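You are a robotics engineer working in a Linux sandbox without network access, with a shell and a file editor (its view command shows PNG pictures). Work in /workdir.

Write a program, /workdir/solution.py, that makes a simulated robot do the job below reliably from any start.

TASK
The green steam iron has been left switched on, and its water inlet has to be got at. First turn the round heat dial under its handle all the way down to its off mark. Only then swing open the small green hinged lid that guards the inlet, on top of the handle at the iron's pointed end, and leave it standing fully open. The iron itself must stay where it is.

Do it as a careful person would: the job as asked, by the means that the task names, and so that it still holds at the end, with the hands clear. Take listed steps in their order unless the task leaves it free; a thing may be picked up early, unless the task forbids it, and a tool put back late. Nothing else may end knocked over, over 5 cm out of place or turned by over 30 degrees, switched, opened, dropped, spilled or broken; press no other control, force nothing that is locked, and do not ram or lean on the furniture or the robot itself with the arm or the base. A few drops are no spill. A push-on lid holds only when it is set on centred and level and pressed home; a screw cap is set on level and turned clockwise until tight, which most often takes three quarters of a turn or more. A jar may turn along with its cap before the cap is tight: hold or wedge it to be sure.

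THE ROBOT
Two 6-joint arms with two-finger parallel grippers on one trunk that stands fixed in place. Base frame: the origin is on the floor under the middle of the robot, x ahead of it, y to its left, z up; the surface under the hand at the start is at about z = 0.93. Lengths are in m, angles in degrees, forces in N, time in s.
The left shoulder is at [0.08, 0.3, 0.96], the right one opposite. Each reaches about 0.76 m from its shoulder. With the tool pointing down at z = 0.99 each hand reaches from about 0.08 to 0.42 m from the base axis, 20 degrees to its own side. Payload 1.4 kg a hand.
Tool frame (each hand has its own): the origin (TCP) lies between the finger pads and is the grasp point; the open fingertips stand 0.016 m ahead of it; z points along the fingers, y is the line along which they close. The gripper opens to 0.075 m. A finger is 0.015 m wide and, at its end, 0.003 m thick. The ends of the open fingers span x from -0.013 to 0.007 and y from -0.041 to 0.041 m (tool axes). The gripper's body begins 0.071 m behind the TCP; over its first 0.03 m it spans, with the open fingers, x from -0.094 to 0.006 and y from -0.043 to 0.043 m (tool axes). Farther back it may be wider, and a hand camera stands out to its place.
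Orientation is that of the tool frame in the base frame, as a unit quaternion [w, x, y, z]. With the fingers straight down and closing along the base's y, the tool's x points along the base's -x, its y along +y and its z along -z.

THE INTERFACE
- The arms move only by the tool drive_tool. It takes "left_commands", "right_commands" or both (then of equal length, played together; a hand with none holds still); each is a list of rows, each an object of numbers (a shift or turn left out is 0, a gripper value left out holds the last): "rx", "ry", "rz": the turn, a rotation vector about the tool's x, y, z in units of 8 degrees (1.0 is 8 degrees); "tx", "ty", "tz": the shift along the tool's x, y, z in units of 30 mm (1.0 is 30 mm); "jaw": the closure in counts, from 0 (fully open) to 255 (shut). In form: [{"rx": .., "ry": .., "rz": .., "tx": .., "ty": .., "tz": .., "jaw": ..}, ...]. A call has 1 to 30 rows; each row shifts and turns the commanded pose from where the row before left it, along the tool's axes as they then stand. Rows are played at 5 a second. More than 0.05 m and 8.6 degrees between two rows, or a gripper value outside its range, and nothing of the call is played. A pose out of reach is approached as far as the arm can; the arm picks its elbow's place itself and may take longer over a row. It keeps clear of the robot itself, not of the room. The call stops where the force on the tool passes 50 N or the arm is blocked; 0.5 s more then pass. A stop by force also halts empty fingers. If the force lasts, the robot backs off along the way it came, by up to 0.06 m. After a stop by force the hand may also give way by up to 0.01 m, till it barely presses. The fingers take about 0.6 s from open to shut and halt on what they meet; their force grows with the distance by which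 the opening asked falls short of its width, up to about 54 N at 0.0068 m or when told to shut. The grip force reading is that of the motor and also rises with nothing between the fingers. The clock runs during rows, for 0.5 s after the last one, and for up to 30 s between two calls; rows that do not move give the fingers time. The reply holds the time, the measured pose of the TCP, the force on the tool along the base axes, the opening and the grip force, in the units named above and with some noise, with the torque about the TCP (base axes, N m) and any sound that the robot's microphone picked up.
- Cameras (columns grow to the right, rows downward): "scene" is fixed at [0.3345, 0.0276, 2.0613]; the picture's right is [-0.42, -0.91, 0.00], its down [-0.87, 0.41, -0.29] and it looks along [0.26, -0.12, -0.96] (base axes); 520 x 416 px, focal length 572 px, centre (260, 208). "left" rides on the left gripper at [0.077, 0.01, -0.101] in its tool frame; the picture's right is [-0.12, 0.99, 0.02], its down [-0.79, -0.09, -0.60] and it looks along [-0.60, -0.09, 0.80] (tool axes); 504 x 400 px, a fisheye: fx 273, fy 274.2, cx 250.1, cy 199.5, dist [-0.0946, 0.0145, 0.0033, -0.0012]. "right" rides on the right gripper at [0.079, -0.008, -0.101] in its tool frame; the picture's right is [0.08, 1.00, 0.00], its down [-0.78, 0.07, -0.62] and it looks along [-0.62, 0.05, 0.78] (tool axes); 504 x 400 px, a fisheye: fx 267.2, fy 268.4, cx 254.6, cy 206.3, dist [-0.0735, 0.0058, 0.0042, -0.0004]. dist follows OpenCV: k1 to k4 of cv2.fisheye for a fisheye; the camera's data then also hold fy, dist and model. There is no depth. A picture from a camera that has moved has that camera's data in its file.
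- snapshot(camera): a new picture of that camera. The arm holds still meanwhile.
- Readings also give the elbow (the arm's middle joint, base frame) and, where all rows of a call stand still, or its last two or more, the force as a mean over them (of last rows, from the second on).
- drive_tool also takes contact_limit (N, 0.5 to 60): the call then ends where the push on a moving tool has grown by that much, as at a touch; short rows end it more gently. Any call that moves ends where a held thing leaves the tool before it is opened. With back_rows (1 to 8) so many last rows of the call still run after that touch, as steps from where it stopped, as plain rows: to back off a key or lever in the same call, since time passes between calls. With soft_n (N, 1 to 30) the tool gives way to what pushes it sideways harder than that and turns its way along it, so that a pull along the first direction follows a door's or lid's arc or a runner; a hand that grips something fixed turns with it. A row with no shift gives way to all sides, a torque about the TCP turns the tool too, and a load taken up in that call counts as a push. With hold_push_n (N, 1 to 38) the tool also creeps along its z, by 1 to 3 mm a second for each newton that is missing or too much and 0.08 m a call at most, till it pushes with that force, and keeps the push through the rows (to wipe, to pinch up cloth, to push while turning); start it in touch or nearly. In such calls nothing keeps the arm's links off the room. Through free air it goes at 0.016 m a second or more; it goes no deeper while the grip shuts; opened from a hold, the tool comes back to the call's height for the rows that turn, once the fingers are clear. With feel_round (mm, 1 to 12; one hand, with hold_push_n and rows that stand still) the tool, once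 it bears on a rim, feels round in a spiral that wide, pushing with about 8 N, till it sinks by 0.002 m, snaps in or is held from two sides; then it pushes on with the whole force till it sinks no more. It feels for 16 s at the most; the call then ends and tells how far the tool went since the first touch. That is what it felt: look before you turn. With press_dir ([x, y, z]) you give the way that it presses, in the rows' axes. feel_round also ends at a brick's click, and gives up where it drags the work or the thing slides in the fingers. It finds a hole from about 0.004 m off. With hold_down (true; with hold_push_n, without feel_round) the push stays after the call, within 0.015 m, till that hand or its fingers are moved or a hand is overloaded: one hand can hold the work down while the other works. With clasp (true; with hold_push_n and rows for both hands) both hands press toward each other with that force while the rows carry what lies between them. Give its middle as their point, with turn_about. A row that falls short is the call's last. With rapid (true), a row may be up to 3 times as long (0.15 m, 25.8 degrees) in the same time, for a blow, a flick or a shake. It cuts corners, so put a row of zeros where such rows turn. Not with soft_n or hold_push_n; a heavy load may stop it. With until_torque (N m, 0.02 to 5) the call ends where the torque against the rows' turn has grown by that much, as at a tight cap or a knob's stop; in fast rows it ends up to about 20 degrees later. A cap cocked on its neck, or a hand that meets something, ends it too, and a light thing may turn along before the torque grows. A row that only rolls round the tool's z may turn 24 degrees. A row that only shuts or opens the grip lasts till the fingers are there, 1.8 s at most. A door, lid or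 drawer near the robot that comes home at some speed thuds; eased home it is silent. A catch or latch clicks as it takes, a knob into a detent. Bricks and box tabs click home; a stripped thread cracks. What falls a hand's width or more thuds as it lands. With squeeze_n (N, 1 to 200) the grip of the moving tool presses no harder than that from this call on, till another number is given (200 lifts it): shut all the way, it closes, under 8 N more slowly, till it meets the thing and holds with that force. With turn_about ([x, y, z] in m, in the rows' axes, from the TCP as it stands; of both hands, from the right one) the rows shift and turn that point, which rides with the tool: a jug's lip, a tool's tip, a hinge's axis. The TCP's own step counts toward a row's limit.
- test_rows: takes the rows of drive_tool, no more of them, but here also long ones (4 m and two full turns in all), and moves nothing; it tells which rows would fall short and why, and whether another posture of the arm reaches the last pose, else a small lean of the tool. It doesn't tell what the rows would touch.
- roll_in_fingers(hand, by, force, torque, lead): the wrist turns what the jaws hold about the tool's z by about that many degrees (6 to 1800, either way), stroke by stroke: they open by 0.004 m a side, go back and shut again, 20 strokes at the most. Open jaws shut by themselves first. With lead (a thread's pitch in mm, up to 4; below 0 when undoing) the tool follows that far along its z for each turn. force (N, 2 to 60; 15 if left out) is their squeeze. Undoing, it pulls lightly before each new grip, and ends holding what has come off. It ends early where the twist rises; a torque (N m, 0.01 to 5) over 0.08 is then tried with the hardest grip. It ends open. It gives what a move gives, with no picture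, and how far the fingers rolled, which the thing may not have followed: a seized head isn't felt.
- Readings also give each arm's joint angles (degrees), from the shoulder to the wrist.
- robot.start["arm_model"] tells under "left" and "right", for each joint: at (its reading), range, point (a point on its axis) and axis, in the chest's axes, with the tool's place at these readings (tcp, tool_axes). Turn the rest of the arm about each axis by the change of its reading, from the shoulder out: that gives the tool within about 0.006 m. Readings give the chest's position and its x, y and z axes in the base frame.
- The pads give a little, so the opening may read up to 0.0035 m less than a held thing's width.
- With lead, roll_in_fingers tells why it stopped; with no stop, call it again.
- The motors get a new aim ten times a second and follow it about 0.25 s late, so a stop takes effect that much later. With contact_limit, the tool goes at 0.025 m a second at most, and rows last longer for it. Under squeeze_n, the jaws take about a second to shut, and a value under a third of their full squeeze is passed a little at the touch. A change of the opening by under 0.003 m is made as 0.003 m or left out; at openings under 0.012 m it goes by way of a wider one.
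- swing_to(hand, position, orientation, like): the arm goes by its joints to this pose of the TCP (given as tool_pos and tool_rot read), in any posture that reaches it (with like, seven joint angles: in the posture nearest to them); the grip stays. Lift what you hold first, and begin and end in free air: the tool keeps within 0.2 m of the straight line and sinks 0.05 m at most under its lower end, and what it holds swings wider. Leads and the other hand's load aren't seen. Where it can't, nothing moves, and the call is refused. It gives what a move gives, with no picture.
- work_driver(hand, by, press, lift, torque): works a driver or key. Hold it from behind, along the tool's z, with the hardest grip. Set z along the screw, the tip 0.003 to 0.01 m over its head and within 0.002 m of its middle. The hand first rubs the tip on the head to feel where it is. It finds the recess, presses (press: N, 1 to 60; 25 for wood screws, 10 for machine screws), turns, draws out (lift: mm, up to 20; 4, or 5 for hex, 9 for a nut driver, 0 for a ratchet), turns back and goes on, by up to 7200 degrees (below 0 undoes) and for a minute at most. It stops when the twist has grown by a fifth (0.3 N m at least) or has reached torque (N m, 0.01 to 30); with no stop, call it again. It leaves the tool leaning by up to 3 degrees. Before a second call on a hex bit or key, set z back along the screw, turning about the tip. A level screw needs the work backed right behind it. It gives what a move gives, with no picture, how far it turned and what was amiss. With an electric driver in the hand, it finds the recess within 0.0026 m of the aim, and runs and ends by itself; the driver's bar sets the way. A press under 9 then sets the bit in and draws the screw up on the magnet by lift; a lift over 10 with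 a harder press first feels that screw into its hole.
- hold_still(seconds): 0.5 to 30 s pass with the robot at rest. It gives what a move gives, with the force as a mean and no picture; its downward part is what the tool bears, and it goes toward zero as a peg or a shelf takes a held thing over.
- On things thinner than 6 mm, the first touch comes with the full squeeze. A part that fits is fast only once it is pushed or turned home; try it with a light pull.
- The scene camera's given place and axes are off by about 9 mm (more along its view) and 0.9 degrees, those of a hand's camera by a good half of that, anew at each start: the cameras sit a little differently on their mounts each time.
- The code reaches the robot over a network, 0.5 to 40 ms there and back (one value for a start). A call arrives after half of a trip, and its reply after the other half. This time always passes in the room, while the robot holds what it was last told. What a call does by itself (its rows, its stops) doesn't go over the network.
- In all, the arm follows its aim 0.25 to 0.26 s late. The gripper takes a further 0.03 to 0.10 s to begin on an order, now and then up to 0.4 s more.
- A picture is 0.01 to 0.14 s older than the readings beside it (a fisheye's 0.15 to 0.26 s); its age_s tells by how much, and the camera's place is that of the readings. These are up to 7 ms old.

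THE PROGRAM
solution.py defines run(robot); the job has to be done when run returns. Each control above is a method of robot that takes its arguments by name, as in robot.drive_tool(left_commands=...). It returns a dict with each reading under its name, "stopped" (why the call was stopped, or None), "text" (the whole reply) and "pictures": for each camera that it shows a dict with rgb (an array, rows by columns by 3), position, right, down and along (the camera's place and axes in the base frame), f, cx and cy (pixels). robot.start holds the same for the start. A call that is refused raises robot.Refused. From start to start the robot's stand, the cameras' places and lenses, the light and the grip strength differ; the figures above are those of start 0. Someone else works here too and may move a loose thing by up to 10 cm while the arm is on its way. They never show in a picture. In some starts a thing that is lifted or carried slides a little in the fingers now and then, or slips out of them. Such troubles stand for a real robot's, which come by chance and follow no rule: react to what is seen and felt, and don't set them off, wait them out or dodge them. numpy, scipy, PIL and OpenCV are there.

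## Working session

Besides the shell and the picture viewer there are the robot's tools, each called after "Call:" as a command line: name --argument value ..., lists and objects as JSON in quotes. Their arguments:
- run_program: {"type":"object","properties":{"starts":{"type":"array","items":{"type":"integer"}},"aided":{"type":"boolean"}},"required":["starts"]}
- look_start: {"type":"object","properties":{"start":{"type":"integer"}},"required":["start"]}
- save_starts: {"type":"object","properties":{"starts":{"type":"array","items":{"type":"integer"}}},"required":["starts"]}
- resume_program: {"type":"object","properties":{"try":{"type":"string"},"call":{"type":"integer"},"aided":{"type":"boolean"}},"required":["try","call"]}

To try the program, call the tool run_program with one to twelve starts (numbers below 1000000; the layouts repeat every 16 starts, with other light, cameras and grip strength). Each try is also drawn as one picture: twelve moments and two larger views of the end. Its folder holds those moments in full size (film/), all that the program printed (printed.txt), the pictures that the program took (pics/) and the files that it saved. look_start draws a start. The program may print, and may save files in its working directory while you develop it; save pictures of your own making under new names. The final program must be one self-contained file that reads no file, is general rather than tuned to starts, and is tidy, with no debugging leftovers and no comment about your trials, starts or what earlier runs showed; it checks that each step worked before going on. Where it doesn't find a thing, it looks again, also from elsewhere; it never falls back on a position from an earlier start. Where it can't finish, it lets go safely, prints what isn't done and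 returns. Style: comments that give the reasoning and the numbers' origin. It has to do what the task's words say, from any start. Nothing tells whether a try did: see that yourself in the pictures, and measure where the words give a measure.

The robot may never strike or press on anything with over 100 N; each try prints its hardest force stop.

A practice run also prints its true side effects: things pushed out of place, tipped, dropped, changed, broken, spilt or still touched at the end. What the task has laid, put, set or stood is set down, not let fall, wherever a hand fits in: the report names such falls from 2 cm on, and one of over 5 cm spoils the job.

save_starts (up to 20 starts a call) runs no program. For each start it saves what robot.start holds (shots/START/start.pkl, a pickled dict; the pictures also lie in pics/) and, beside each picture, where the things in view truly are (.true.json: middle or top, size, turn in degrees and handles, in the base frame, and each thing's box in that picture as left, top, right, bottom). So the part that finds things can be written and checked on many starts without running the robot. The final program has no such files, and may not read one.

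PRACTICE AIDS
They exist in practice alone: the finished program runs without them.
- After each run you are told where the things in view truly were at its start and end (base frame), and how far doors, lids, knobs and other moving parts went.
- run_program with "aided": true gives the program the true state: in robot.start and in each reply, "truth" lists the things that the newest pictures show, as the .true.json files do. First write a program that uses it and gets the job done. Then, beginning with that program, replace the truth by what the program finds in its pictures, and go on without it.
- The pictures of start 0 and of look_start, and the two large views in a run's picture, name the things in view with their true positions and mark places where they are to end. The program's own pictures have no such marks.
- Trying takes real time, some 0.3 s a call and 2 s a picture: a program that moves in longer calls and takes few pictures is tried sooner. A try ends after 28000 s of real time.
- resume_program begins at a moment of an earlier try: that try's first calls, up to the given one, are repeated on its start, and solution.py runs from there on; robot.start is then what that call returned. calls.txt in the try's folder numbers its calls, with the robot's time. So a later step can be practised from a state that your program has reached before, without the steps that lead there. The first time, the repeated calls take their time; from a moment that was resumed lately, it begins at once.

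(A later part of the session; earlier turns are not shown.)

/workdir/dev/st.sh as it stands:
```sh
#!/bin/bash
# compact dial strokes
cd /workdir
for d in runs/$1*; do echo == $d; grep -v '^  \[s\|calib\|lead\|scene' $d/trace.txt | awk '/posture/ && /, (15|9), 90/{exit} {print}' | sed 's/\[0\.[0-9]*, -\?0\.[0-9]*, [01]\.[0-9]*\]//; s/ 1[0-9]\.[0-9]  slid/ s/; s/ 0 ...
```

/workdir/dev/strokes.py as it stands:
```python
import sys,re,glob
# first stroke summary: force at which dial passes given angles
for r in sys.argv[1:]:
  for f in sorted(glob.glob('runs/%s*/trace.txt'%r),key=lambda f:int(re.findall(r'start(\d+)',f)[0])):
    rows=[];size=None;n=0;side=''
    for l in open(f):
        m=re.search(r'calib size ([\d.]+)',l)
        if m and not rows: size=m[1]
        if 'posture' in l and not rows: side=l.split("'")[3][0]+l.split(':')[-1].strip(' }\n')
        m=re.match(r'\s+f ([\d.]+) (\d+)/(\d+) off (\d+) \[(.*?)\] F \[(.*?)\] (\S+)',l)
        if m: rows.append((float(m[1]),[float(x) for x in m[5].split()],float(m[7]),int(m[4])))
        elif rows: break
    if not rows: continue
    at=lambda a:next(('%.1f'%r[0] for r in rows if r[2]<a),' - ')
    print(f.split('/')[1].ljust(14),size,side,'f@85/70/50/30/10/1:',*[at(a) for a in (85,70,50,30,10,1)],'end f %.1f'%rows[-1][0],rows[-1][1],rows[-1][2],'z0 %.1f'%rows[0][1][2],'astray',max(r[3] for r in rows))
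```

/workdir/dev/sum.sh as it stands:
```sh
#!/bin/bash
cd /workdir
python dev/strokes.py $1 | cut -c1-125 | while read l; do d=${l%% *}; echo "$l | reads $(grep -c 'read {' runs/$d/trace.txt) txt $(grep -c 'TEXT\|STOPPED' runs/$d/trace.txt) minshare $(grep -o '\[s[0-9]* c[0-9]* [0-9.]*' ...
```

View /workdir/m0.png

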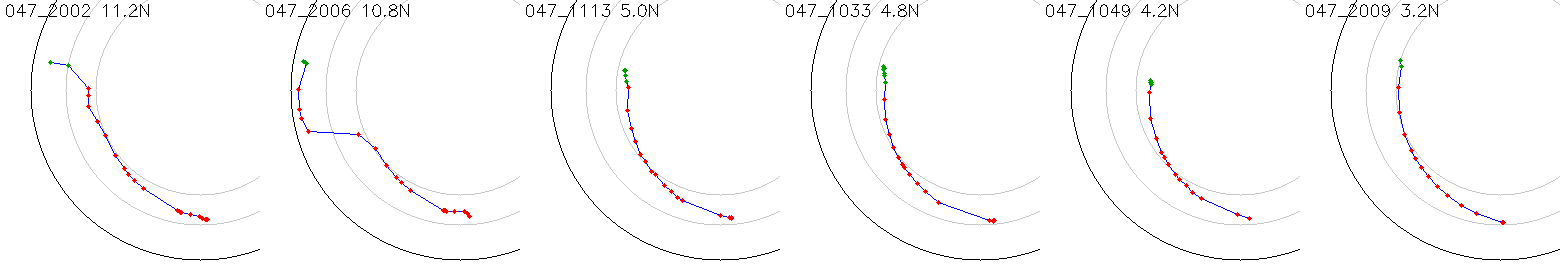

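```bash
cd /workdir && dev/st.sh 047_start2002; dev/st.sh 047_start2006; grep -n "RIBS_AT_OFF\|DIAL_TOP\|DIAL_RANGE" src/b_models.py; sed -n '/^def dial_scores/,/^def /p' src/b_models.py; sed -n '/^def finger_shape/,/^def /p' src/b_models.py; cat dev/paths.py
```

```text
== runs/047_start2002
 posture {'side': 'right', 'posture': (95, 23, 84)}
 read {'angle': np.int64(90), 'score': 0.284, 'truth': [90.0, 15.0]}
 f 0.0 0/58 [ 1.5 -25.8 8. ] F [ 3.3 -5.8 7.4] 90.0 s [-1.1 0.3 2.1]
 f 1.0 0/58 [ 1.3 -25.8 7.8] F [ 4.2 -4.6 8. ] 90.0 s [-1.3 0.2 2.5]
 f 2.0 1/58 [ 1.1 -25.8 7.7] F [ 3.1 -1.3 10.6] 89.9 s [-1.4 0.1 2.8]
 f 2.8 1/58 [ 0.5 -25.6 7.8] F [ 5. -2.7 10.4] 89.9 s [-1.2 -0.1 2.4]
 f 3.8 2/58 [ -0.2 -25.2 7.9] F [ 4.2 -1.5 10.5] 89.9 s [-1.5 -0.3 2.2]
 f 4.5 4/58 [ -1.9 -24.9 7.9] F [ 5.8 -3.1 11.5] 89.8 s [-1.5 -0.2 2.5]
 f 5.0 6/58 [ -3.8 -24.4 7.8] F [ 7. -4.9 12.2] 89.6 s [-1.4 -0.1 2.6]
 f 5.5 6/58 [ -3.9 -24.4 7.8] F [ 8.3 -8.9 13.2] 89.5 s [-1.6 -0. 2.5]
 f 6.5 6/58 [ -3.8 -24.4 7.9] F [ 8.2 -8.6 15.2] 89.4 s [-1.6 -0. 2.7]
 f 7.5 6/58 [ -4. -24.4 7.9] F [ 7.1 -7.1 14.7] 89.2 s [-1.8 0.1 2.8]
 f 8.5 6/58 [ -4.2 -24.3 7.8] F [ 9.5 -10.3 16.5] 88.8 s [-2. 0.1 3.1]
 f 9.5 6/58 [ -4.2 -24.2 7.8] F [ 9.2 -10. 16.4] 88.7 s [-2. 0. 3.1]
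 f 10.5 7/58 [ -4.5 -24. 7.8] F [ 10.5 -11.3 17.9] 87.8 s [-1.8 0.2 3.1]
 f 11.2 15/58 [-11.3 -19.7 7.7] F [ 8.9 -6.2 15.3] 69.1 s [-1.5 -0.2 3.1]
 f 5.6 18/58 [-13.1 -18.1 7.7] F [ 7.4 -6.2 12.3] 63.5 s [-1.5 -0.1 2.8]
 f 5.9 20/58 [-14.3 -16.9 7.9] F [ 7.7 -7.9 12.5] 59.8 s [-1.5 -0. 2.7]
 f 6.4 22/58 [-15.2 -15.7 7.9] F [ 6.1 -6. 14.6] 56.2 s [-1.2 -0. 2.8]
 f 6.9 26/58 [-17. -13. 7.9] F [ 5.3 -5.3 14.3] 48.8 s [-1.2 -0. 3.1]
 f 6.9 31/58 [-18.9 -9.1 7.9] F [ 6. -9. 13.3] 39.3 s [-1.4 0. 2.9]
 f 6.6 35/58 [-20.6 -6.2 7.9] F [ 5.2 -10.7 14.2] 31.8 s [-2.1 -0.5 2.9]
 f 6.6 39/58 [-22.4 -3.3 8. ] F [ 2. -8.3 14.2] 24.0 s [-0.3 0.2 3. ]
 f 6.6 41/58 [-22.4 -1. 8.1] F [ 4.1 -13.3 14.2] 18.0 s [-0.4 0.5 2.8]
 f 7.1 43/58 [-22.4 0.3 8.1] F [ 2.6 -11.3 15.1] 14.5 s [-0.2 0.6 2.9]
 f 7.6 47/58 [-26.3 4.9 8. ] F [ 1.5 -10.5 14.9] -0.0 s [0.3 0.7 3.2]
 f 7.6 47/58 [-30. 5.6 7.6] F [ 1.1 -10. 14. ] -0.0 s [0.5 0.6 3.4]
 f 8.6 47/58 [-30. 5.6 7.6] F [ -1.8 -10.1 16.3] -0.0 s [0.8 1. 3.5]
 read {'angle': np.int64(0), 'score': 0.294, 'truth': [0.0, 14.8]}
== runs/047_start2006
 posture {'side': 'right', 'posture': (95, 23, 84)}
 read {'angle': np.int64(90), 'score': 0.293, 'truth': [90.0, 15.0]}
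 f 0.0 0/58 [ 1.9 -25.3 8.5] F [ 4.1 -4.8 6.6] 90.0 s [-0.5 0.5 1.6]
 f 1.0 0/58 [ 1.4 -24.7 8.3] F [ 2.7 -3.7 8.9] 90.0 s [-1.2 0.4 2.1]
 f 2.0 1/58 [ 0.8 -24.3 8.3] F [ 4. -3.9 9. ] 89.9 s [-1.3 -0.2 1.3]
 f 2.8 3/58 [ -1.2 -24.2 8.4] F [ 3.8 -0.3 10.5] 89.9 s [-1.1 -0.3 1.4]
 f 3.2 5/58 [ -2.8 -24.2 8.4] F [ 6.5 -2.7 10.5] 89.9 s [-1.3 -0. 1.4]
 f 3.8 5/58 [ -2.8 -24.2 8.3] F [ 7.4 -6.7 11.7] 89.8 s [-1.6 -0. 1.6]
 f 4.8 5/58 [ -2.8 -24.2 8.4] F [ 7.7 -6.2 12.2] 89.6 s [-1.7 -0. 1.7]
 f 5.8 5/58 [ -3. -24.1 8.3] F [ 7.4 -6.7 13.9] 89.3 s [-1.5 -0. 1.9]
 f 6.8 5/58 [ -3. -24.1 8.4] F [ 8. -7.1 13.7] 89.2 s [-1.9 -0.2 1.8]
 f 7.8 5/58 [ -3.2 -24.1 8.3] F [ 9.1 -7.9 15.5] 88.8 s [-2. -0.2 2. ]
 f 8.8 5/58 [ -3.3 -24. 8.3] F [ 9.2 -9. 16.5] 88.6 s [-2.1 -0.1 2.2]
 f 9.8 5/58 [ -3.4 -24. 8.3] F [ 9.3 -9.9 16.5] 88.2 s [-2.1 -0.1 2.1]
 f 10.8 14/58 [-10. -20. 8.2] F [ 6.3 -3. 13.7] 69.2 s [-1.7 -0.2 2.7]
 f 5.4 16/58 [-11.7 -18.5 8.2] F [ 6.9 -6.9 12.3] 64.1 s [-1.8 0. 2.1]
 f 5.9 18/58 [-12.7 -17.4 8.2] F [ 6.7 -6.4 12.9] 60.4 s [-1.9 -0.2 2.2]
 f 6.4 22/58 [-14.8 -15. 8.2] F [ 7.6 -6.8 12.6] 53.2 s [-1.9 -0.2 2.3]
 f 6.4 27/58 [-17. -11.7 8.2] F [ 6.1 -5.8 13.7] 44.2 s [-1.5 -0.2 2.3]
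 f 6.1 32/58 [-20.4 -8.8 8.3] F [ 5.9 -8.2 12.2] 36.1 s [-1.4 -0. 2.2]
 f 5.9 36/58 [-30.4 -8.2 7.9] F [ 3.4 -7.8 11.8] 31.5 s [-0. 0.8 2.1]
 f 5.9 38/58 [-31.8 -5.7 7.9] F [ -0.4 -10.5 13.1] 25.6 s [0.4 1.4 1.9]
 f 6.4 40/58 [-32.1 -3.8 7.8] F [ -2.6 -10.9 13.9] 21.4 s [0.8 1.3 2.3]
 f 6.9 43/58 [-32.4 0.1 7.7] F [-0.7 -8.6 13.2] 12.5 s [0.5 1.2 2.5]
 f 7.1 47/58 [-30.8 5.3 7.8] F [-1.7 -8.1 13.2] -0.0 s [0.7 1.1 2.6]
 f 7.1 47/58 [-31. 5.5 7.8] F [-1.6 -7.9 13.6] -0.0 s [0.6 1.2 2.6]
 f 8.1 47/58 [-31.4 5.7 7.8] F [ -0.1 -12.4 15.3] -0.0 s [0.6 1.5 2.8]
 read {'angle': np.int64(0), 'score': 0.297, 'truth': [0.0, 14.8]}
21:DIAL_TOP, DIAL_RADIUS = 4.8, 34.0
22:DIAL = 2, [(0, -1, 34.8, 0, 34.8), (0, DIAL_TOP, DIAL_RADIUS, 0, DIAL_RADIUS)]
24:# anticlockwise from x); more heat turns them anticlockwise, by up to DIAL_RANGE.
25:RIBS_AT_OFF, DIAL_RANGE = np.array([30, 150]), 270
152:    rib = np.array([[(*(a + along * (b - a)), DIAL_TOP + up * (RIB_TOP - DIAL_TOP))
173:    return np.nan_to_num(0.3 * np.tanh(darker / 0.3))[(settings[:, None] + RIBS_AT_OFF) % 360].mean(1)
def dial_scores(view, placed, settings):
    """For each setting of the dial: how much darker the picture is where the ribs' sides would
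    be than just beside the ribs. Their tops look like the dial's face and tell nothing."""
    foot = np.array([(RIB_FROM, -RIB_HALF_WIDTH), (RIB_TO, -RIB_HALF_WIDTH),
                     (RIB_TO, RIB_HALF_WIDTH), (RIB_FROM, RIB_HALF_WIDTH)])
    rib = np.array([[(*(a + along * (b - a)), DIAL_TOP + up * (RIB_TOP - DIAL_TOP))
                     for along in np.linspace(0.1, 0.9, 6) for up in (0.3, 0.7)]
                    for a, b in zip(foot, np.roll(foot, -1, 0))])
    areas = np.cross(np.c_[np.roll(foot, -1, 0) - foot, np.zeros(4)], [0, 0, 1])
    lightness = np.log(view.colour[..., 0] + 10)    # ratios hold under any light
    samples, weights, visible = [], [], []
    for angle in range(360):
        turned = placed @ pose(turn=(0, 0, angle * DEG))
        facing = np.maximum(((inverse(turned)[:3, 3] - rib.mean(1) * MM) * areas).sum(1), 0)
        pixels = view.pixels(apply(turned, rib * MM))
        samples.append(view.sample(lightness, pixels))
        weights.append(facing / facing.sum())
        visible.append(view.sample(view.usable, pixels).all())

    def brightness(limit):
        return (np.minimum(samples, limit).mean(2) * weights).sum(1)

    # What is brighter than the face (lettering, the cord) must not make its neighbours seem dark.
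    ring = np.where(visible, brightness(np.median(brightness(np.inf))), np.nan)
    # 18 degrees to either side is clear of a rib. Both ribs should show, so neither counts past 0.3.
    darker = (np.roll(ring, 18) + np.roll(ring, -18)) / 2 - ring
    return np.nan_to_num(0.3 * np.tanh(darker / 0.3))[(settings[:, None] + RIBS_AT_OFF) % 360].mean(1)


def lid_scores(view, placed, openings):
def finger_shape(opening):
    z = np.r_[np.arange(16, 12, -1), np.arange(12, -67, -1.5)]
    table = np.array(FINGER, float)[::-1].T
    x0, x1, y0, y1 = (np.interp(z, table[0], column) for column in table[1:])
    finger = np.stack([np.c_[x1, y0, z], np.c_[x1, y1, z], np.c_[x0, y1, z], np.c_[x0, y0, z]], 1)
    finger[..., 1] += opening / 2 / MM
    return Shape([(DARK, finger), (DARK, finger * [1, -1, 1])])


def hide_gripper(view, tool, opening=None):
import sys,glob,re,numpy as np,cv2
S=[]
for r in sys.argv[1:]:
  for f in sorted(glob.glob('runs/%s*/trace.txt'%r)):
    cur=[]
    for l in open(f):
        m=re.match(r'\s+f ([\d.]+) (\d+)/\d+ off \d+ \[([^\]]*)\] F \[([^\]]*)\] (\S+)',l)
        if m and float(m[3].split()[0])<60: cur.append([float(m[1]),*map(float,m[3].split()),*map(float,m[4].split()),float(m[5]) if m[5][0] in '-0123456789' else np.nan])
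        elif cur: S.append((f.split('/')[1],np.array(cur))); break
S.sort(key=lambda s:-s[1][s[1][:,7]>20,0].max())
S=S[:24]; ims=[]
for n,a in S:
    im=np.full((280,260,3),255,np.uint8); P=lambda x,y:(int(200+5*x),int(90-5*y))
    for r,c in ((34,0),(27,200),(21,200)): cv2.circle(im,P(0,0),5*r,(c,c,c),1)
    for p,q in zip(a,a[1:]): cv2.line(im,P(*p[1:3]),P(*q[1:3]),(255,0,0),1)
    for p in a: cv2.circle(im,P(*p[1:3]),2,(0,0,255) if p[7]>.5 else (0,160,0),-1)
    cv2.putText(im,'%s %.1fN'%(n.replace('start',''),a[a[:,7]>20,0].max()),(4,16),0,.55,(0,0,0),1); ims.append(im)
while len(ims)%6: ims.append(ims[0]*0)
cv2.imwrite('m0.png',np.vstack([np.hstack(ims[i:i+6]) for i in range(0,len(ims),6)]))
```

Call:
run_program --starts '[1101,115,10,1105,104,1044,1013,1028,121,105,1029,1045]' --aided true

```text
start 1101: the program ran to its end; ended at 165 s after 137 calls; force stops 0; side effects: none; picture: runs/048_start1101/film.png
truly, at the start (base frame, m): iron heat dial middle [0.701, 0.035, 0.989], turned to 90.0 degrees (shut 0.0, open 270.0); iron filler lid middle [0.71, -0.073, 1.033], turned to 15.0 degrees (shut 0.0, open 85.0); measuring jug middle [0.545, -0.277, 1.0], turned -88.0 degrees; mobile phone middle [0.456, 0.711, 0.928], turned -88.0 degrees; wallet middle [0.388, 0.838, 0.934], turned -92.0 degrees
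truly, at the end (base frame, m): iron heat dial middle [0.722, 0.046, 0.989], turned to 0.1 degrees (shut 0.0, open 270.0); iron filler lid middle [0.722, -0.053, 1.055], turned to 85.0 degrees (shut 0.0, open 85.0); mobile phone middle [0.456, 0.711, 0.928], turned -88.0 degrees; measuring jug middle [0.545, -0.277, 1.0], turned -88.0 degrees; wallet middle [0.388, 0.838, 0.934], turned -92.0 degrees
truly, parts that move: iron heat dial turns from 0 (shut) to 270 (open) degrees: 90 at the start, -0 to 90 on the way, 0.1 at the end; iron filler lid turns from 0 (shut) to 85 (open) degrees: 15 at the start, 14.7 to 85 on the way, 85 at the end; iron steam button slides from 0 (shut) to 5 (open) mm: -0 at the start, -0 to -0 on the way, -0 at the end; iron spray button slides from 0 (shut) to 5 (open) mm: -0 at the start, -0 to -0 on the way, -0 at the end
The dial is off and the lid stands fully open.

start 115: the program ran to its end; ended at 144 s after 121 calls; force stops 0; side effects: none; picture: runs/048_start115/film.png
truly, at the start (base frame, m): iron heat dial middle [0.682, -0.014, 0.965], turned to 90.0 degrees (shut 0.0, open 270.0); iron filler lid middle [0.679, -0.12, 1.009], turned to 15.0 degrees (shut 0.0, open 85.0); measuring jug middle [0.468, -0.415, 0.976], turned 32.0 degrees
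truly, at the end (base frame, m): iron heat dial middle [0.683, -0.014, 0.965], turned to 0.0 degrees (shut 0.0, open 270.0); iron filler lid middle [0.679, -0.112, 1.031], turned to 85.0 degrees (shut 0.0, open 85.0); measuring jug middle [0.468, -0.415, 0.976], turned 32.0 degrees
truly, parts that move: iron heat dial turns from 0 (shut) to 270 (open) degrees: 90 at the start, -0 to 90 on the way, 0 at the end; iron filler lid turns from 0 (shut) to 85 (open) degrees: 15 at the start, 14.7 to 85 on the way, 85 at the end; iron steam button slides from 0 (shut) to 5 (open) mm: -0 at the start, -0 to -0 on the way, -0 at the end; iron spray button slides from 0 (shut) to 5 (open) mm: -0 at the start, -0 to -0 on the way, -0 at the end
The dial is off and the lid stands fully open.

start 10: the program ran to its end; ended at 127 s after 109 calls; force stops 0; side effects: none; picture: runs/048_start10/film.png
truly, at the start (base frame, m): iron heat dial middle [0.718, -0.054, 0.912], turned to 90.0 degrees (shut 0.0, open 270.0); iron filler lid middle [0.708, -0.153, 0.953], turned to 15.0 degrees (shut 0.0, open 85.0); measuring jug middle [0.521, -0.308, 0.922], turned 132.0 degrees; mobile phone middle [0.61, 0.605, 0.856], turned -104.0 degrees
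truly, at the end (base frame, m): iron heat dial middle [0.719, -0.054, 0.912], turned to 0.0 degrees (shut 0.0, open 270.0); iron filler lid middle [0.709, -0.146, 0.973], turned to 85.0 degrees (shut 0.0, open 85.0); measuring jug middle [0.521, -0.308, 0.922], turned 132.0 degrees; mobile phone middle [0.61, 0.605, 0.856], turned -104.0 degrees
truly, parts that move: iron heat dial turns from 0 (shut) to 270 (open) degrees: 90 at the start, -0 to 90 on the way, 0 at the end; iron filler lid turns from 0 (shut) to 85 (open) degrees: 15 at the start, 14.8 to 85 on the way, 85 at the end; iron steam button slides from 0 (shut) to 4 (open) mm: -0 at the start, -0 to -0 on the way, -0 at the end; iron spray button slides from 0 (shut) to 4 (open) mm: -0 at the start, -0 to -0 on the way, -0 at the end
The dial is off and the lid stands fully open.

start 1105: the program ran to its end; ended at 99 s after 84 calls; force stops 0; side effects: none; picture: runs/048_start1105/film.png
truly, at the start (base frame, m): iron heat dial middle [0.682, 0.048, 0.913], turned to 90.0 degrees (shut 0.0, open 270.0); iron filler lid middle [0.67, -0.052, 0.954], turned to 15.0 degrees (shut 0.0, open 85.0); steam iron middle [0.68, 0.031, 0.913], turned -96.0 degrees; flap pocket middle [0.791, -0.321, 0.857], its own corners [[0.711, -0.146, 0.854], [0.604, -0.274, 0.854], [0.834, -0.482, 0.856], [0.957, -0.333, 0.857]], 100% lying open; iron spray button middle [0.675, -0.015, 0.965], slid to -0.0 (shut 0.0, open 0.004); iron steam button middle [0.678, 0.012, 0.971], slid to -0.0 (shut 0.0, open 0.004); mobile phone middle [0.571, 0.675, 0.857], turned -68.0 degrees
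truly, at the end (base frame, m): iron heat dial middle [0.7, 0.054, 0.913], turned to 25.7 degrees (shut 0.0, open 270.0); iron filler lid middle [0.693, -0.045, 0.954], turned to 14.7 degrees (shut 0.0, open 85.0); steam iron middle [0.698, 0.038, 0.913], turned -94.0 degrees; mobile phone middle [0.571, 0.675, 0.857], turned -68.0 degrees; iron steam button middle [0.697, 0.019, 0.971], slid to -0.0 (shut 0.0, open 0.004); iron spray button middle [0.695, -0.008, 0.965], slid to -0.0 (shut 0.0, open 0.004)
truly, parts that move: iron heat dial turns from 0 (shut) to 270 (open) degrees: 90 at the start, 25.7 to 90 on the way, 25.7 at the end; iron filler lid turns from 0 (shut) to 85 (open) degrees: 15 at the start, 14.7 to 15 on the way, 14.7 at the end; iron spray button slides from 0 (shut) to 4 (open) mm: -0 at the start, -0 to -0 on the way, -0 at the end; iron steam button slides from 0 (shut) to 4 (open) mm: -0 at the start, -0 to -0 on the way, -0 at the end
TROUBLE {'why': 'the iron slides away sooner than its part gives'}
The dial isn't off, so the lid was left alone: the iron slides away sooner than its part gives.

start 104: the program ran to its end; ended at 164 s after 134 calls; force stops 0; side effects: none; picture: runs/048_start104/film.png
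truly, at the start (base frame, m): iron heat dial middle [0.697, -0.048, 0.966], turned to 90.0 degrees (shut 0.0, open 270.0); iron filler lid middle [0.685, -0.154, 1.01], turned to 15.0 degrees (shut 0.0, open 85.0)
truly, at the end (base frame, m): iron heat dial middle [0.698, -0.048, 0.966], turned to 0.0 degrees (shut 0.0, open 270.0); iron filler lid middle [0.686, -0.146, 1.032], turned to 85.0 degrees (shut 0.0, open 85.0)
truly, parts that move: iron heat dial turns from 0 (shut) to 270 (open) degrees: 90 at the start, -0 to 90 on the way, 0 at the end; iron filler lid turns from 0 (shut) to 85 (open) degrees: 15 at the start, 14.7 to 85 on the way, 85 at the end; iron steam button slides from 0 (shut) to 5 (open) mm: -0 at the start, -0 to -0 on the way, -0 at the end; iron spray button slides from 0 (shut) to 5 (open) mm: -0 at the start, -0 to -0 on the way, -0 at the end
The dial is off and the lid stands fully open.

start 1044: the program ran to its end; ended at 136 s after 120 calls; force stops 0; side effects: none; picture: runs/048_start1044/film.png
truly, at the start (base frame, m): iron heat dial middle [0.652, 0.044, 0.879], turned to 90.0 degrees (shut 0.0, open 270.0); iron filler lid middle [0.656, -0.053, 0.92], turned to 15.0 degrees (shut 0.0, open 85.0); measuring jug middle [0.497, -0.381, 0.89], turned 75.0 degrees; mobile phone middle [0.418, 0.604, 0.825], turned -59.0 degrees; steam iron middle [0.653, 0.028, 0.88], turned -88.0 degrees; iron cord middle [0.778, 0.29, 0.856]; iron steam button middle [0.653, 0.009, 0.936], slid to -0.0 (shut 0.0, open 0.004); iron spray button middle [0.654, -0.017, 0.931], slid to -0.0 (shut 0.0, open 0.004); lining piece middle [0.797, 0.43, 0.822], its own corners [[0.645, 0.53, 0.822], [0.672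, 0.308, 0.822], [0.94, 0.339, 0.824], [0.915, 0.555, 0.822]], 96% lying open
truly, at the end (base frame, m): iron heat dial middle [0.653, 0.044, 0.879], turned to 0.0 degrees (shut 0.0, open 270.0); iron filler lid middle [0.656, -0.046, 0.94], turned to 85.0 degrees (shut 0.0, open 85.0); measuring jug middle [0.497, -0.381, 0.89], turned 75.0 degrees; mobile phone middle [0.418, 0.604, 0.825], turned -59.0 degrees; steam iron middle [0.653, 0.028, 0.88], turned -88.0 degrees; iron cord middle [0.779, 0.293, 0.856]; iron steam button middle [0.654, 0.009, 0.936], slid to -0.0 (shut 0.0, open 0.004); iron spray button middle [0.655, -0.017, 0.931], slid to -0.0 (shut 0.0, open 0.004); lining piece middle [0.797, 0.43, 0.822], its own corners [[0.645, 0.529, 0.822], [0.672, 0.309, 0.822], [0.939, 0.339, 0.824], [0.914, 0.555, 0.822]], 96% lying open
truly, parts that move: iron heat dial turns from 0 (shut) to 270 (open) degrees: 90 at the start, -0 to 90 on the way, 0 at the end; iron filler lid turns from 0 (shut) to 85 (open) degrees: 15 at the start, 14.7 to 85 on the way, 85 at the end; iron steam button slides from 0 (shut) to 4 (open) mm: -0 at the start, -0 to -0 on the way, -0 at the end; iron spray button slides from 0 (shut) to 4 (open) mm: -0 at the start, -0 to -0 on the way, -0 at the end
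The dial is off and the lid stands fully open.

start 1013: the program ran to its end; ended at 120 s after 102 calls; force stops 0; side effects: none; picture: runs/048_start1013/film.png
truly, at the start (base frame, m): iron heat dial middle [0.7, 0.062, 0.893], turned to 90.0 degrees (shut 0.0, open 270.0); iron filler lid middle [0.707, -0.036, 0.934], turned to 15.0 degrees (shut 0.0, open 85.0); measuring jug middle [0.53, -0.356, 0.903], turned 21.0 degrees; steam iron middle [0.701, 0.046, 0.893], turned -86.0 degrees; mobile phone middle [0.46, 0.695, 0.838], turned -82.0 degrees; iron steam button middle [0.703, 0.027, 0.95], slid to -0.0 (shut 0.0, open 0.004); iron cord middle [0.821, 0.306, 0.868]; iron spray button middle [0.705, 0.0, 0.945], slid to -0.0 (shut 0.0, open 0.004)
truly, at the end (base frame, m): iron heat dial middle [0.707, 0.067, 0.893], turned to 0.1 degrees (shut 0.0, open 270.0); iron filler lid middle [0.712, -0.024, 0.954], turned to 85.0 degrees (shut 0.0, open 85.0); measuring jug middle [0.53, -0.356, 0.903], turned 21.0 degrees; steam iron middle [0.708, 0.051, 0.893], turned -87.0 degrees; mobile phone middle [0.46, 0.695, 0.838], turned -82.0 degrees; iron steam button middle [0.709, 0.032, 0.95], slid to -0.0 (shut 0.0, open 0.004); iron cord middle [0.821, 0.308, 0.87]; iron spray button middle [0.71, 0.006, 0.945], slid to -0.0 (shut 0.0, open 0.004)
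truly, parts that move: iron heat dial turns from 0 (shut) to 270 (open) degrees: 90 at the start, -0 to 90.1 on the way, 0.1 at the end; iron filler lid turns from 0 (shut) to 85 (open) degrees: 15 at the start, 14.8 to 85 on the way, 85 at the end; iron steam button slides from 0 (shut) to 4 (open) mm: -0 at the start, -0 to -0 on the way, -0 at the end; iron spray button slides from 0 (shut) to 4 (open) mm: -0 at the start, -0 to -0 on the way, -0 at the end
The dial is off and the lid stands fully open.

start 1028: the program ran to its end; ended at 126 s after 109 calls; force stops 0; side effects: none; picture: runs/048_start1028/film.png
truly, at the start (base frame, m): iron heat dial middle [0.652, 0.044, 0.879], turned to 90.0 degrees (shut 0.0, open 270.0); iron filler lid middle [0.656, -0.053, 0.92], turned to 15.0 degrees (shut 0.0, open 85.0); measuring jug middle [0.497, -0.381, 0.89], turned 75.0 degrees; mobile phone middle [0.418, 0.604, 0.825], turned -59.0 degrees; steam iron middle [0.653, 0.028, 0.88], turned -88.0 degrees; iron cord middle [0.778, 0.29, 0.856]; iron steam button middle [0.653, 0.009, 0.936], slid to -0.0 (shut 0.0, open 0.004); iron spray button middle [0.654, -0.017, 0.931], slid to -0.0 (shut 0.0, open 0.004); lining piece middle [0.797, 0.43, 0.822], its own corners [[0.645, 0.53, 0.822], [0.672, 0.308, 0.822], [0.94, 0.339, 0.824], [0.915, 0.555, 0.822]], 96% lying open
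truly, at the end (base frame, m): iron heat dial middle [0.668, 0.049, 0.879], turned to 0.0 degrees (shut 0.0, open 270.0); iron filler lid middle [0.671, -0.041, 0.94], turned to 85.0 degrees (shut 0.0, open 85.0); measuring jug middle [0.497, -0.381, 0.89], turned 75.0 degrees; mobile phone middle [0.418, 0.604, 0.825], turned -59.0 degrees; steam iron middle [0.668, 0.033, 0.88], turned -87.0 degrees; iron cord middle [0.785, 0.292, 0.856]; iron steam button middle [0.669, 0.014, 0.936], slid to -0.0 (shut 0.0, open 0.004); iron spray button middle [0.67, -0.012, 0.931], slid to -0.0 (shut 0.0, open 0.004); lining piece middle [0.797, 0.43, 0.822], its own corners [[0.645, 0.529, 0.822], [0.672, 0.309, 0.822], [0.939, 0.339, 0.824], [0.914, 0.555, 0.822]], 96% lying open
truly, parts that move: iron heat dial turns from 0 (shut) to 270 (open) degrees: 90 at the start, -0 to 90 on the way, 0 at the end; iron filler lid turns from 0 (shut) to 85 (open) degrees: 15 at the start, 14.8 to 85 on the way, 85 at the end; iron steam button slides from 0 (shut) to 4 (open) mm: -0 at the start, -0 to -0 on the way, -0 at the end; iron spray button slides from 0 (shut) to 4 (open) mm: -0 at the start, -0 to -0 on the way, -0 at the end
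The dial is off and the lid stands fully open.

start 121: the program ran to its end; ended at 150 s after 120 calls; force stops 0; side effects: none; picture: runs/048_start121/film.png
truly, at the start (base frame, m): iron heat dial middle [0.722, 0.036, 0.886], turned to 90.0 degrees (shut 0.0, open 270.0); iron filler lid middle [0.719, -0.062, 0.926], turned to 15.0 degrees (shut 0.0, open 85.0); measuring jug middle [0.548, -0.244, 0.896], turned 61.0 degrees; mobile phone middle [0.548, 0.602, 0.832], turned -125.0 degrees; steam iron middle [0.722, 0.02, 0.886], turned -92.0 degrees; iron cord middle [0.838, 0.286, 0.865]; iron steam button middle [0.721, 0.001, 0.943], slid to -0.0 (shut 0.0, open 0.004)
truly, at the end (base frame, m): iron heat dial middle [0.723, 0.035, 0.886], turned to 0.0 degrees (shut 0.0, open 270.0); iron filler lid middle [0.719, -0.055, 0.946], turned to 85.0 degrees (shut 0.0, open 85.0); measuring jug middle [0.548, -0.244, 0.896], turned 61.0 degrees; mobile phone middle [0.548, 0.602, 0.832], turned -125.0 degrees
truly, parts that move: iron heat dial turns from 0 (shut) to 270 (open) degrees: 90 at the start, -0 to 90 on the way, 0 at the end; iron filler lid turns from 0 (shut) to 85 (open) degrees: 15 at the start, 14.8 to 85 on the way, 85 at the end; iron steam button slides from 0 (shut) to 4 (open) mm: -0 at the start, -0 to -0 on the way, -0 at the end; iron spray button slides from 0 (shut) to 4 (open) mm: -0 at the start, -0 to -0 on the way, -0 at the end
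The dial is off and the lid stands fully open.

start 105: the program ran to its end; ended at 150 s after 121 calls; force stops 0; side effects: none; picture: runs/048_start105/film.png
truly, at the start (base frame, m): iron heat dial middle [0.722, 0.036, 0.886], turned to 90.0 degrees (shut 0.0, open 270.0); iron filler lid middle [0.719, -0.062, 0.926], turned to 15.0 degrees (shut 0.0, open 85.0); measuring jug middle [0.548, -0.244, 0.896], turned 61.0 degrees; mobile phone middle [0.548, 0.602, 0.832], turned -125.0 degrees; steam iron middle [0.722, 0.02, 0.886], turned -92.0 degrees; iron cord middle [0.838, 0.286, 0.865]; iron steam button middle [0.721, 0.001, 0.943], slid to -0.0 (shut 0.0, open 0.004)
truly, at the end (base frame, m): iron heat dial middle [0.724, 0.036, 0.886], turned to 0.0 degrees (shut 0.0, open 270.0); iron filler lid middle [0.721, -0.055, 0.946], turned to 85.0 degrees (shut 0.0, open 85.0); measuring jug middle [0.548, -0.244, 0.896], turned 61.0 degrees; mobile phone middle [0.548, 0.602, 0.832], turned -125.0 degrees
truly, parts that move: iron heat dial turns from 0 (shut) to 270 (open) degrees: 90 at the start, -0 to 90 on the way, 0 at the end; iron filler lid turns from 0 (shut) to 85 (open) degrees: 15 at the start, 14.8 to 85 on the way, 85 at the end; iron steam button slides from 0 (shut) to 4 (open) mm: -0 at the start, -0 to -0 on the way, -0 at the end; iron spray button slides from 0 (shut) to 4 (open) mm: -0 at the start, -0 to -0 on the way, -0 at the end
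The dial is off and the lid stands fully open.

start 1029: the program ran to its end; ended at 118 s after 99 calls; force stops 0; side effects: none; picture: runs/048_start1029/film.png
truly, at the start (base frame, m): iron heat dial middle [0.7, 0.062, 0.893], turned to 90.0 degrees (shut 0.0, open 270.0); iron filler lid middle [0.707, -0.036, 0.934], turned to 15.0 degrees (shut 0.0, open 85.0); measuring jug middle [0.53, -0.356, 0.903], turned 21.0 degrees; steam iron middle [0.701, 0.046, 0.893], turned -86.0 degrees; mobile phone middle [0.46, 0.695, 0.838], turned -82.0 degrees; iron steam button middle [0.703, 0.027, 0.95], slid to -0.0 (shut 0.0, open 0.004); iron cord middle [0.821, 0.306, 0.868]; iron spray button middle [0.705, 0.0, 0.945], slid to -0.0 (shut 0.0, open 0.004)
truly, at the end (base frame, m): iron heat dial middle [0.704, 0.064, 0.893], turned to 0.3 degrees (shut 0.0, open 270.0); iron filler lid middle [0.709, -0.027, 0.954], turned to 85.0 degrees (shut 0.0, open 85.0); measuring jug middle [0.53, -0.356, 0.903], turned 21.0 degrees; steam iron middle [0.704, 0.048, 0.893], turned -86.0 degrees; mobile phone middle [0.46, 0.695, 0.838], turned -82.0 degrees; iron steam button middle [0.706, 0.029, 0.95], slid to -0.0 (shut 0.0, open 0.004); iron cord middle [0.821, 0.309, 0.869]; iron spray button middle [0.707, 0.003, 0.945], slid to -0.0 (shut 0.0, open 0.004)
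truly, parts that move: iron heat dial turns from 0 (shut) to 270 (open) degrees: 90 at the start, -0 to 90.2 on the way, 0.3 at the end; iron filler lid turns from 0 (shut) to 85 (open) degrees: 15 at the start, 14.8 to 85 on the way, 85 at the end; iron steam button slides from 0 (shut) to 4 (open) mm: -0 at the start, -0 to -0 on the way, -0 at the end; iron spray button slides from 0 (shut) to 4 (open) mm: -0 at the start, -0 to -0 on the way, -0 at the end
The dial is off and the lid stands fully open.

start 1045: the program ran to its end; ended at 150 s after 129 calls; force stops 0; side effects: none; picture: runs/048_start1045/film.png
truly, at the start (base frame, m): iron heat dial middle [0.7, 0.062, 0.893], turned to 90.0 degrees (shut 0.0, open 270.0); iron filler lid middle [0.707, -0.036, 0.934], turned to 15.0 degrees (shut 0.0, open 85.0); measuring jug middle [0.53, -0.356, 0.903], turned 21.0 degrees; steam iron middle [0.701, 0.046, 0.893], turned -86.0 degrees; mobile phone middle [0.46, 0.695, 0.838], turned -82.0 degrees; iron steam button middle [0.703, 0.027, 0.95], slid to -0.0 (shut 0.0, open 0.004); iron cord middle [0.821, 0.306, 0.868]; iron spray button middle [0.705, 0.0, 0.945], slid to -0.0 (shut 0.0, open 0.004)
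truly, at the end (base frame, m): iron heat dial middle [0.701, 0.062, 0.893], turned to 0.0 degrees (shut 0.0, open 270.0); iron filler lid middle [0.707, -0.029, 0.954], turned to 85.0 degrees (shut 0.0, open 85.0); measuring jug middle [0.53, -0.356, 0.903], turned 21.0 degrees; steam iron middle [0.701, 0.046, 0.893], turned -86.0 degrees; mobile phone middle [0.46, 0.695, 0.838], turned -82.0 degrees; iron steam button middle [0.703, 0.027, 0.95], slid to -0.0 (shut 0.0, open 0.004); iron cord middle [0.818, 0.309, 0.87]; iron spray button middle [0.705, 0.0, 0.945], slid to -0.0 (shut 0.0, open 0.004)
truly, parts that move: iron heat dial turns from 0 (shut) to 270 (open) degrees: 90 at the start, -0 to 90.1 on the way, 0 at the end; iron filler lid turns from 0 (shut) to 85 (open) degrees: 15 at the start, 14.7 to 85 on the way, 85 at the end; iron steam button slides from 0 (shut) to 4 (open) mm: -0 at the start, -0 to -0 on the way, -0 at the end; iron spray button slides from 0 (shut) to 4 (open) mm: -0 at the start, -0 to -0 on the way, -0 at the end
The dial is off and the lid stands fully open.
```

```bash
cd /workdir && dev/sum.sh 048; python3 dev/paths.py 048
```

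```text
048_start10    0.895 r(95, 23, 84) f 12.0 12.5 11.2 10.0 10.5 10.5 end f 11.8 [-30.7, 5.8, 7.8] -0.0 z0 8.6 | reads 4 txt 0 minshare 0.73
048_start104   0.954 r(95, 23, 84) f 10.0 10.2 9.8 8.5  -   -  end f 9.5 [-32.0, 1.9, 7.5] 10.6 z0 7.8 astr | reads 5 txt 0 minshare 0.70
048_start105   0.868 l(86, 23, 84) f 3.0 1.5 3.0 4.2 4.0 3.5 end f 6.0 [-23.3, 7.4, 7.3] -0.0 z0 8.0 astray | reads 5 txt 0 minshare 0.59
048_start115   0.947 r(95, 23, 84) f 11.5 11.2 10.2 9.0 12.5 12.5 end f 14.2 [-32.7, 7.3, 7.1] -0.0 z0 7.6 | reads 5 txt 0 minshare 0.64
048_start121   0.874 l(86, 23, 84) f 2.8 1.4 3.9 4.6 4.1 3.9 end f 4.1 [-33.0, 9.4, 7.4] -0.0 z0 8.3 astray | reads 6 txt 0 minshare 0.61
048_start1013  0.883 r(95, 23, 84) f 3.0 3.5 4.5 4.5 3.5 3.5 end f 2.5 [-20.7, 4.9, 8.2] -0.0 z0 7.9 astray | reads 7 txt 0 minshare 0.64
048_start1028  0.868 r(95, 23, 84) f 8.5 8.2 8.5 7.5 6.2 6.2 end f 6.5 [-16.2, 8.7, 8.3] -0.0 z0 8.4 astray | reads 7 txt 0 minshare 0.60
048_start1029  0.886 r(95, 23, 84) f 1.0 2.2 2.5 2.5 1.2 0.6 end f 1.6 [-23.2, 4.9, 8.6] -0.0 z0 8.4 astray | reads 6 txt 0 minshare 0.61
048_start1044  0.869 r(95, 23, 84) f 13.8 13.2 12.2 11.5 11.5 11.8 end f 13.0 [-26.6, 5.5, 8.4] -0.0 z0 8.2 | reads 6 txt 0 minshare 0.60
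048_start1045  0.887 r(95, 23, 84) f 3.0 3.8 4.0 3.8 3.2 2.5 end f 3.8 [-21.5, 5.6, 8.3] -0.0 z0 8.2 astray | reads 8 txt 0 minshare 0.65
048_start1101  0.971 r(95, 23, 84) f 13.8 13.8 8.1 7.9 7.1 7.1 end f 6.4 [-20.8, 15.0, 8.4] -0.0 z0 7.8 ast | reads 9 txt 0 minshare 0.49
048_start1105  0.913 r(95, 23, 84) f 15.0 15.0 8.2 4.1  -   -  end f 4.9 [-17.1, 7.5, 8.5] 25.7 z0 9.0 astr | reads 2 txt 0 minshare 0.78
```

View /workdir/m0.png

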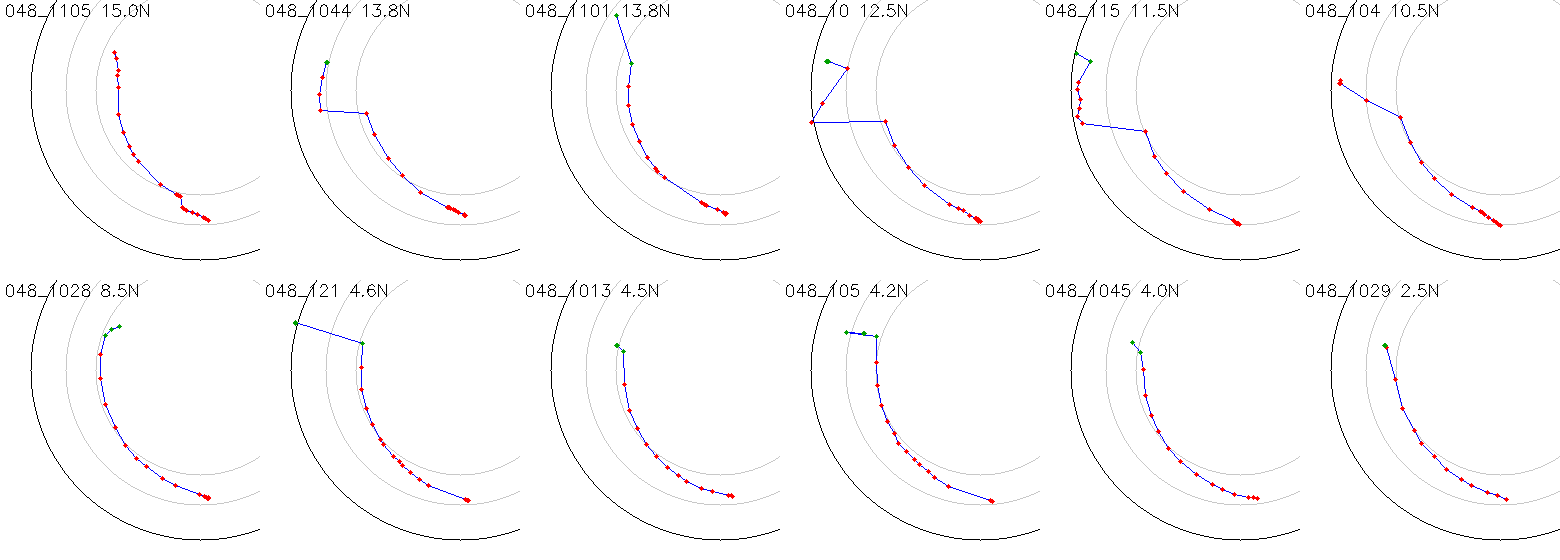

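```bash
cd /workdir; grep -n "RIB_FROM.*=" src/b_models.py; grep -n "^FINGER" -B2 -A5 src/b_models.py; dev/st.sh 048_start1013; dev/st.sh 048_start1105 | tail -16; dev/st.sh 048_start1028 | tail -16
```

```text
26:RIB_FROM, RIB_TO, RIB_HALF_WIDTH, RIB_TOP = 21, 33, 2.8, 7.8
32-
33-# A finger's cross sections in the tool frame (mm): z, x from and to, y from and to.
34:FINGER = [(16, -3.5, 1.5, 0, 2), (12, -10.6, 6.3, 0, 1.8), (-13.7, -33.8, 6.3, 1, 6.3),
35-          (-53, -57.6, 6.3, 1.9, 22.6), (-66, -60, 6.3, 2.7, 23.5)]
36-
37-
38-def rings(part, around, count):
39-    squareness, sections = part[0], np.array(part[1], float)
== runs/048_start1013
 posture {'side': 'right', 'posture': (95, 23, 84)}
 read {'angle': np.int64(89), 'score': 0.264, 'truth': [90.0, 15.0]}
 read {'angle': np.int64(89), 'score': 0.268, 'truth': [90.0, 15.0]}
 f 0.0 0/58 [ 2.5 -25.2 7.9] F [ 3.3 -6. 9. ] 89.4 s [-1.8 0.1 1.2]
 f 1.0 0/58 [ 2.2 -25.1 7.8] F [ 4.6 -5.3 9.4] 88.8 s [-2.5 -0.2 1.7]
 f 2.0 0/58 [ 1.7 -25.1 7.8] F [ 4.3 -3.7 10. ] 87.7 s [-3.2 -0.7 1.3]
 f 3.0 3/58 [ -1.5 -24.3 7.8] F [ 3.8 -1.4 10.1] 80.1 s [-3.2 -0.8 1.1]
 f 3.2 6/58 [ -3.8 -23.6 7.8] F [ 5.7 -2.7 9.8] 74.7 s [-3.6 -0.6 1. ]
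 f 3.5 9/58 [ -6.7 -22.2 7.8] F [ 4.9 -3.2 10.8] 67.1 s [-3.7 -0.7 1. ]
 f 3.8 11/58 [ -8.4 -21.1 7.8] F [ 6.7 -2.4 11.4] 62.3 s [-3.8 -0.6 1.1]
 f 4.2 14/58 [-10.6 -19.4 7.9] F [ 5.3 -3.8 10.8] 56.1 s [-4. -0.7 1.2]
 f 4.5 18/58 [-12.8 -17.3 8. ] F [ 5.5 -3.2 11.1] 49.3 s [-4. -0.9 1.4]
 f 4.5 22/58 [-14.7 -14.9 8. ] F [ 5.8 -4.1 10.3] 42.4 s [-4. -0.7 0.9]
 f 4.5 26/58 [-16.6 -11.7 7.9] F [ 6.5 -3.5 11.6] 33.9 s [-3.8 -0.6 1.2]
 f 4.5 31/58 [-18.2 -8.1 7.9] F [ 5.1 -4.8 11.1] 25.1 s [-3.8 -0.4 1. ]
 f 4.2 38/58 [-19.2 -2.9 8.1] F [ 5.1 -5.3 11.2] 13.1 s [-3.3 -0.3 0.9]
 f 3.5 47/58 [-19.4 3.7 8.3] F [ 5.6 -8.1 11.4] -0.0 s [-4.4 -0.6 0.6]
 f 1.8 48/58 [-20.5 4.9 8.3] F [ 4.9 -9.1 9.9] -0.0 s [-5.3 3.6 1.4]
 f 2.5 48/58 [-20.7 4.9 8.2] F [ 3.2 -6.2 10.8] -0.0 s [-6.8 6.7 1.6]
 read {'angle': np.int64(1), 'score': 0.264, 'truth': [0.1, 14.8]}
 read {'angle': np.int64(-6), 'score': 0.179, 'truth': [0.1, 14.8]}
 read {'angle': np.int64(0), 'score': 0.291, 'truth': [0.1, 14.8]}
 f 12.2 7/58 [ -4. -21.3 9. ] F [ 13.3 -13.3 17.7] 88.4 s [-2.3 -0.6 1.5]
 f 13.2 7/58 [ -4.4 -21.1 8.9] F [ 12.6 -12. 17.5] 87.5 s [-2. -0.4 1.5]
 f 14.2 8/58 [ -4.7 -20.8 9. ] F [ 11.1 -11.8 16.6] 86.2 s [-2.2 -0.4 1.9]
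 f 15.0 12/58 [ -7.9 -18.9 8.7] F [ 8.6 -8.2 14.6] 74.7 s [-2.1 -0.1 1.6]
 f 15.0 20/58 [-12.4 -14.3 8.8] F [ 8.3 -9.9 14. ] 59.2 s [-2.9 -1.6 1.4]
 f 7.5 23/58 [-13.3 -12.9 8.9] F [10. -8.1 15.1] 55.2 s [-2.4 -0.9 2. ]
 f 7.8 25/58 [-14.2 -11.3 8.9] F [ 9. -9.7 14.9] 50.4 s [-2.2 -0.6 2.1]
 f 8.2 30/58 [-15.4 -8.5 8.8] F [ 7.2 -8.2 16.1] 43.0 s [-2.4 -1.1 2.4]
 f 8.0 35/58 [-16.3 -4.9 8.8] F [ 6.4 -8.3 15.8] 34.9 s [-3.4 -1.8 2.3]
 f 7.8 44/58 [-16.4 0.6 8.9] F [ 6.1 -9.3 15.3] 33.8 s [-1.8 -0.5 2.2]
 f 3.9 47/58 [-16.5 2.9 8.9] F [ 9.6 -13.5 13.5] 30.3 s [-1.5 0. 2.7]
 f 4.1 49/58 [-16.3 4. 9. ] F [ 8.2 -14.2 14.5] 27.8 s [-1.6 0.3 2.7]
 f 4.6 52/58 [-16.7 6.3 8.6] F [ 3.8 -6.5 11.6] 25.7 s [-4.6 6.3 2.5]
 f 4.9 53/58 [-17.1 7.5 8.5] F [ 0.4 -4.4 11.9] 25.7 s [-8.2 13.3 2.7]
 read {'angle': np.int64(26), 'score': 0.293, 'truth': [25.7, 14.7]}
 TROUBLE {'why': 'the iron slides away sooner than its part gives'}
 f 6.8 1/58 [ 0.9 -25.3 8.6] F [10.2 -8.5 16.5] 88.4 s [-2.4 0.3 -0.4]
 f 7.8 2/58 [ -0.2 -24.9 8.6] F [ 8.6 -7.8 16.3] 86.1 s [-2.3 0.3 0. ]
 f 8.5 7/58 [ -4.9 -23. 8.5] F [ 7.3 -5. 15.5] 76.3 s [-1.7 0.3 0.2]
 f 8.2 11/58 [ -7.6 -21.6 8.5] F [ 5.6 -4.4 15.3] 70.2 s [-1.8 0.2 0.3]
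 f 8.2 15/58 [-10.8 -19.2 8.5] F [ 5.9 -5.1 14.3] 62.4 s [-1.8 0.3 0.3]
 f 8.2 18/58 [-12.8 -17.6 8.5] F [ 5.6 -6. 15.2] 56.9 s [-1.7 0.8 0.3]
 f 8.5 22/58 [-15. -15. 8.5] F [ 5.9 -6.7 15.4] 49.6 s [-1.8 1.1 0.3]
 f 8.5 27/58 [-16.9 -11.5 8.5] F [ 4.3 -6.5 15.4] 41.5 s [-1.6 0.8 0.2]
 f 8.2 34/58 [-19. -6.8 8.5] F [ 5. -7.7 15.5] 31.3 s [-1.3 0.8 0.1]
 f 7.5 40/58 [-19.9 -1.7 8.7] F [ 4.9 -9.1 14.8] 20.6 s [-1.2 1.2 0.2]
 f 7.0 47/58 [-20. 3.2 8.7] F [ 5. -13.2 16. ] 10.3 s [-0.8 1.9 -0.1]
 f 6.2 52/58 [-18.9 7. 8.8] F [ 5.6 -14.8 16.5] -0.0 s [-0.4 2. -0.3]
 f 6.0 54/58 [-17.7 8.2 8.7] F [ 2.9 -8.5 14.9] -0.0 s [-3.2 7.4 0.2]
 f 6.5 56/58 [-16.2 8.7 8.3] F [ 2.3 -9. 13.2] -0.0 s [-6. 14.2 0.9]
 read {'angle': np.int64(-3), 'score': 0.198, 'truth': [0.0, 14.8]}
 read {'angle': np.int64(-1), 'score': 0.267, 'truth': [0.0, 14.8]}
```

```bash
cd /workdir && python3 dev/paths.py 045 046
```

```text
(no output)
```

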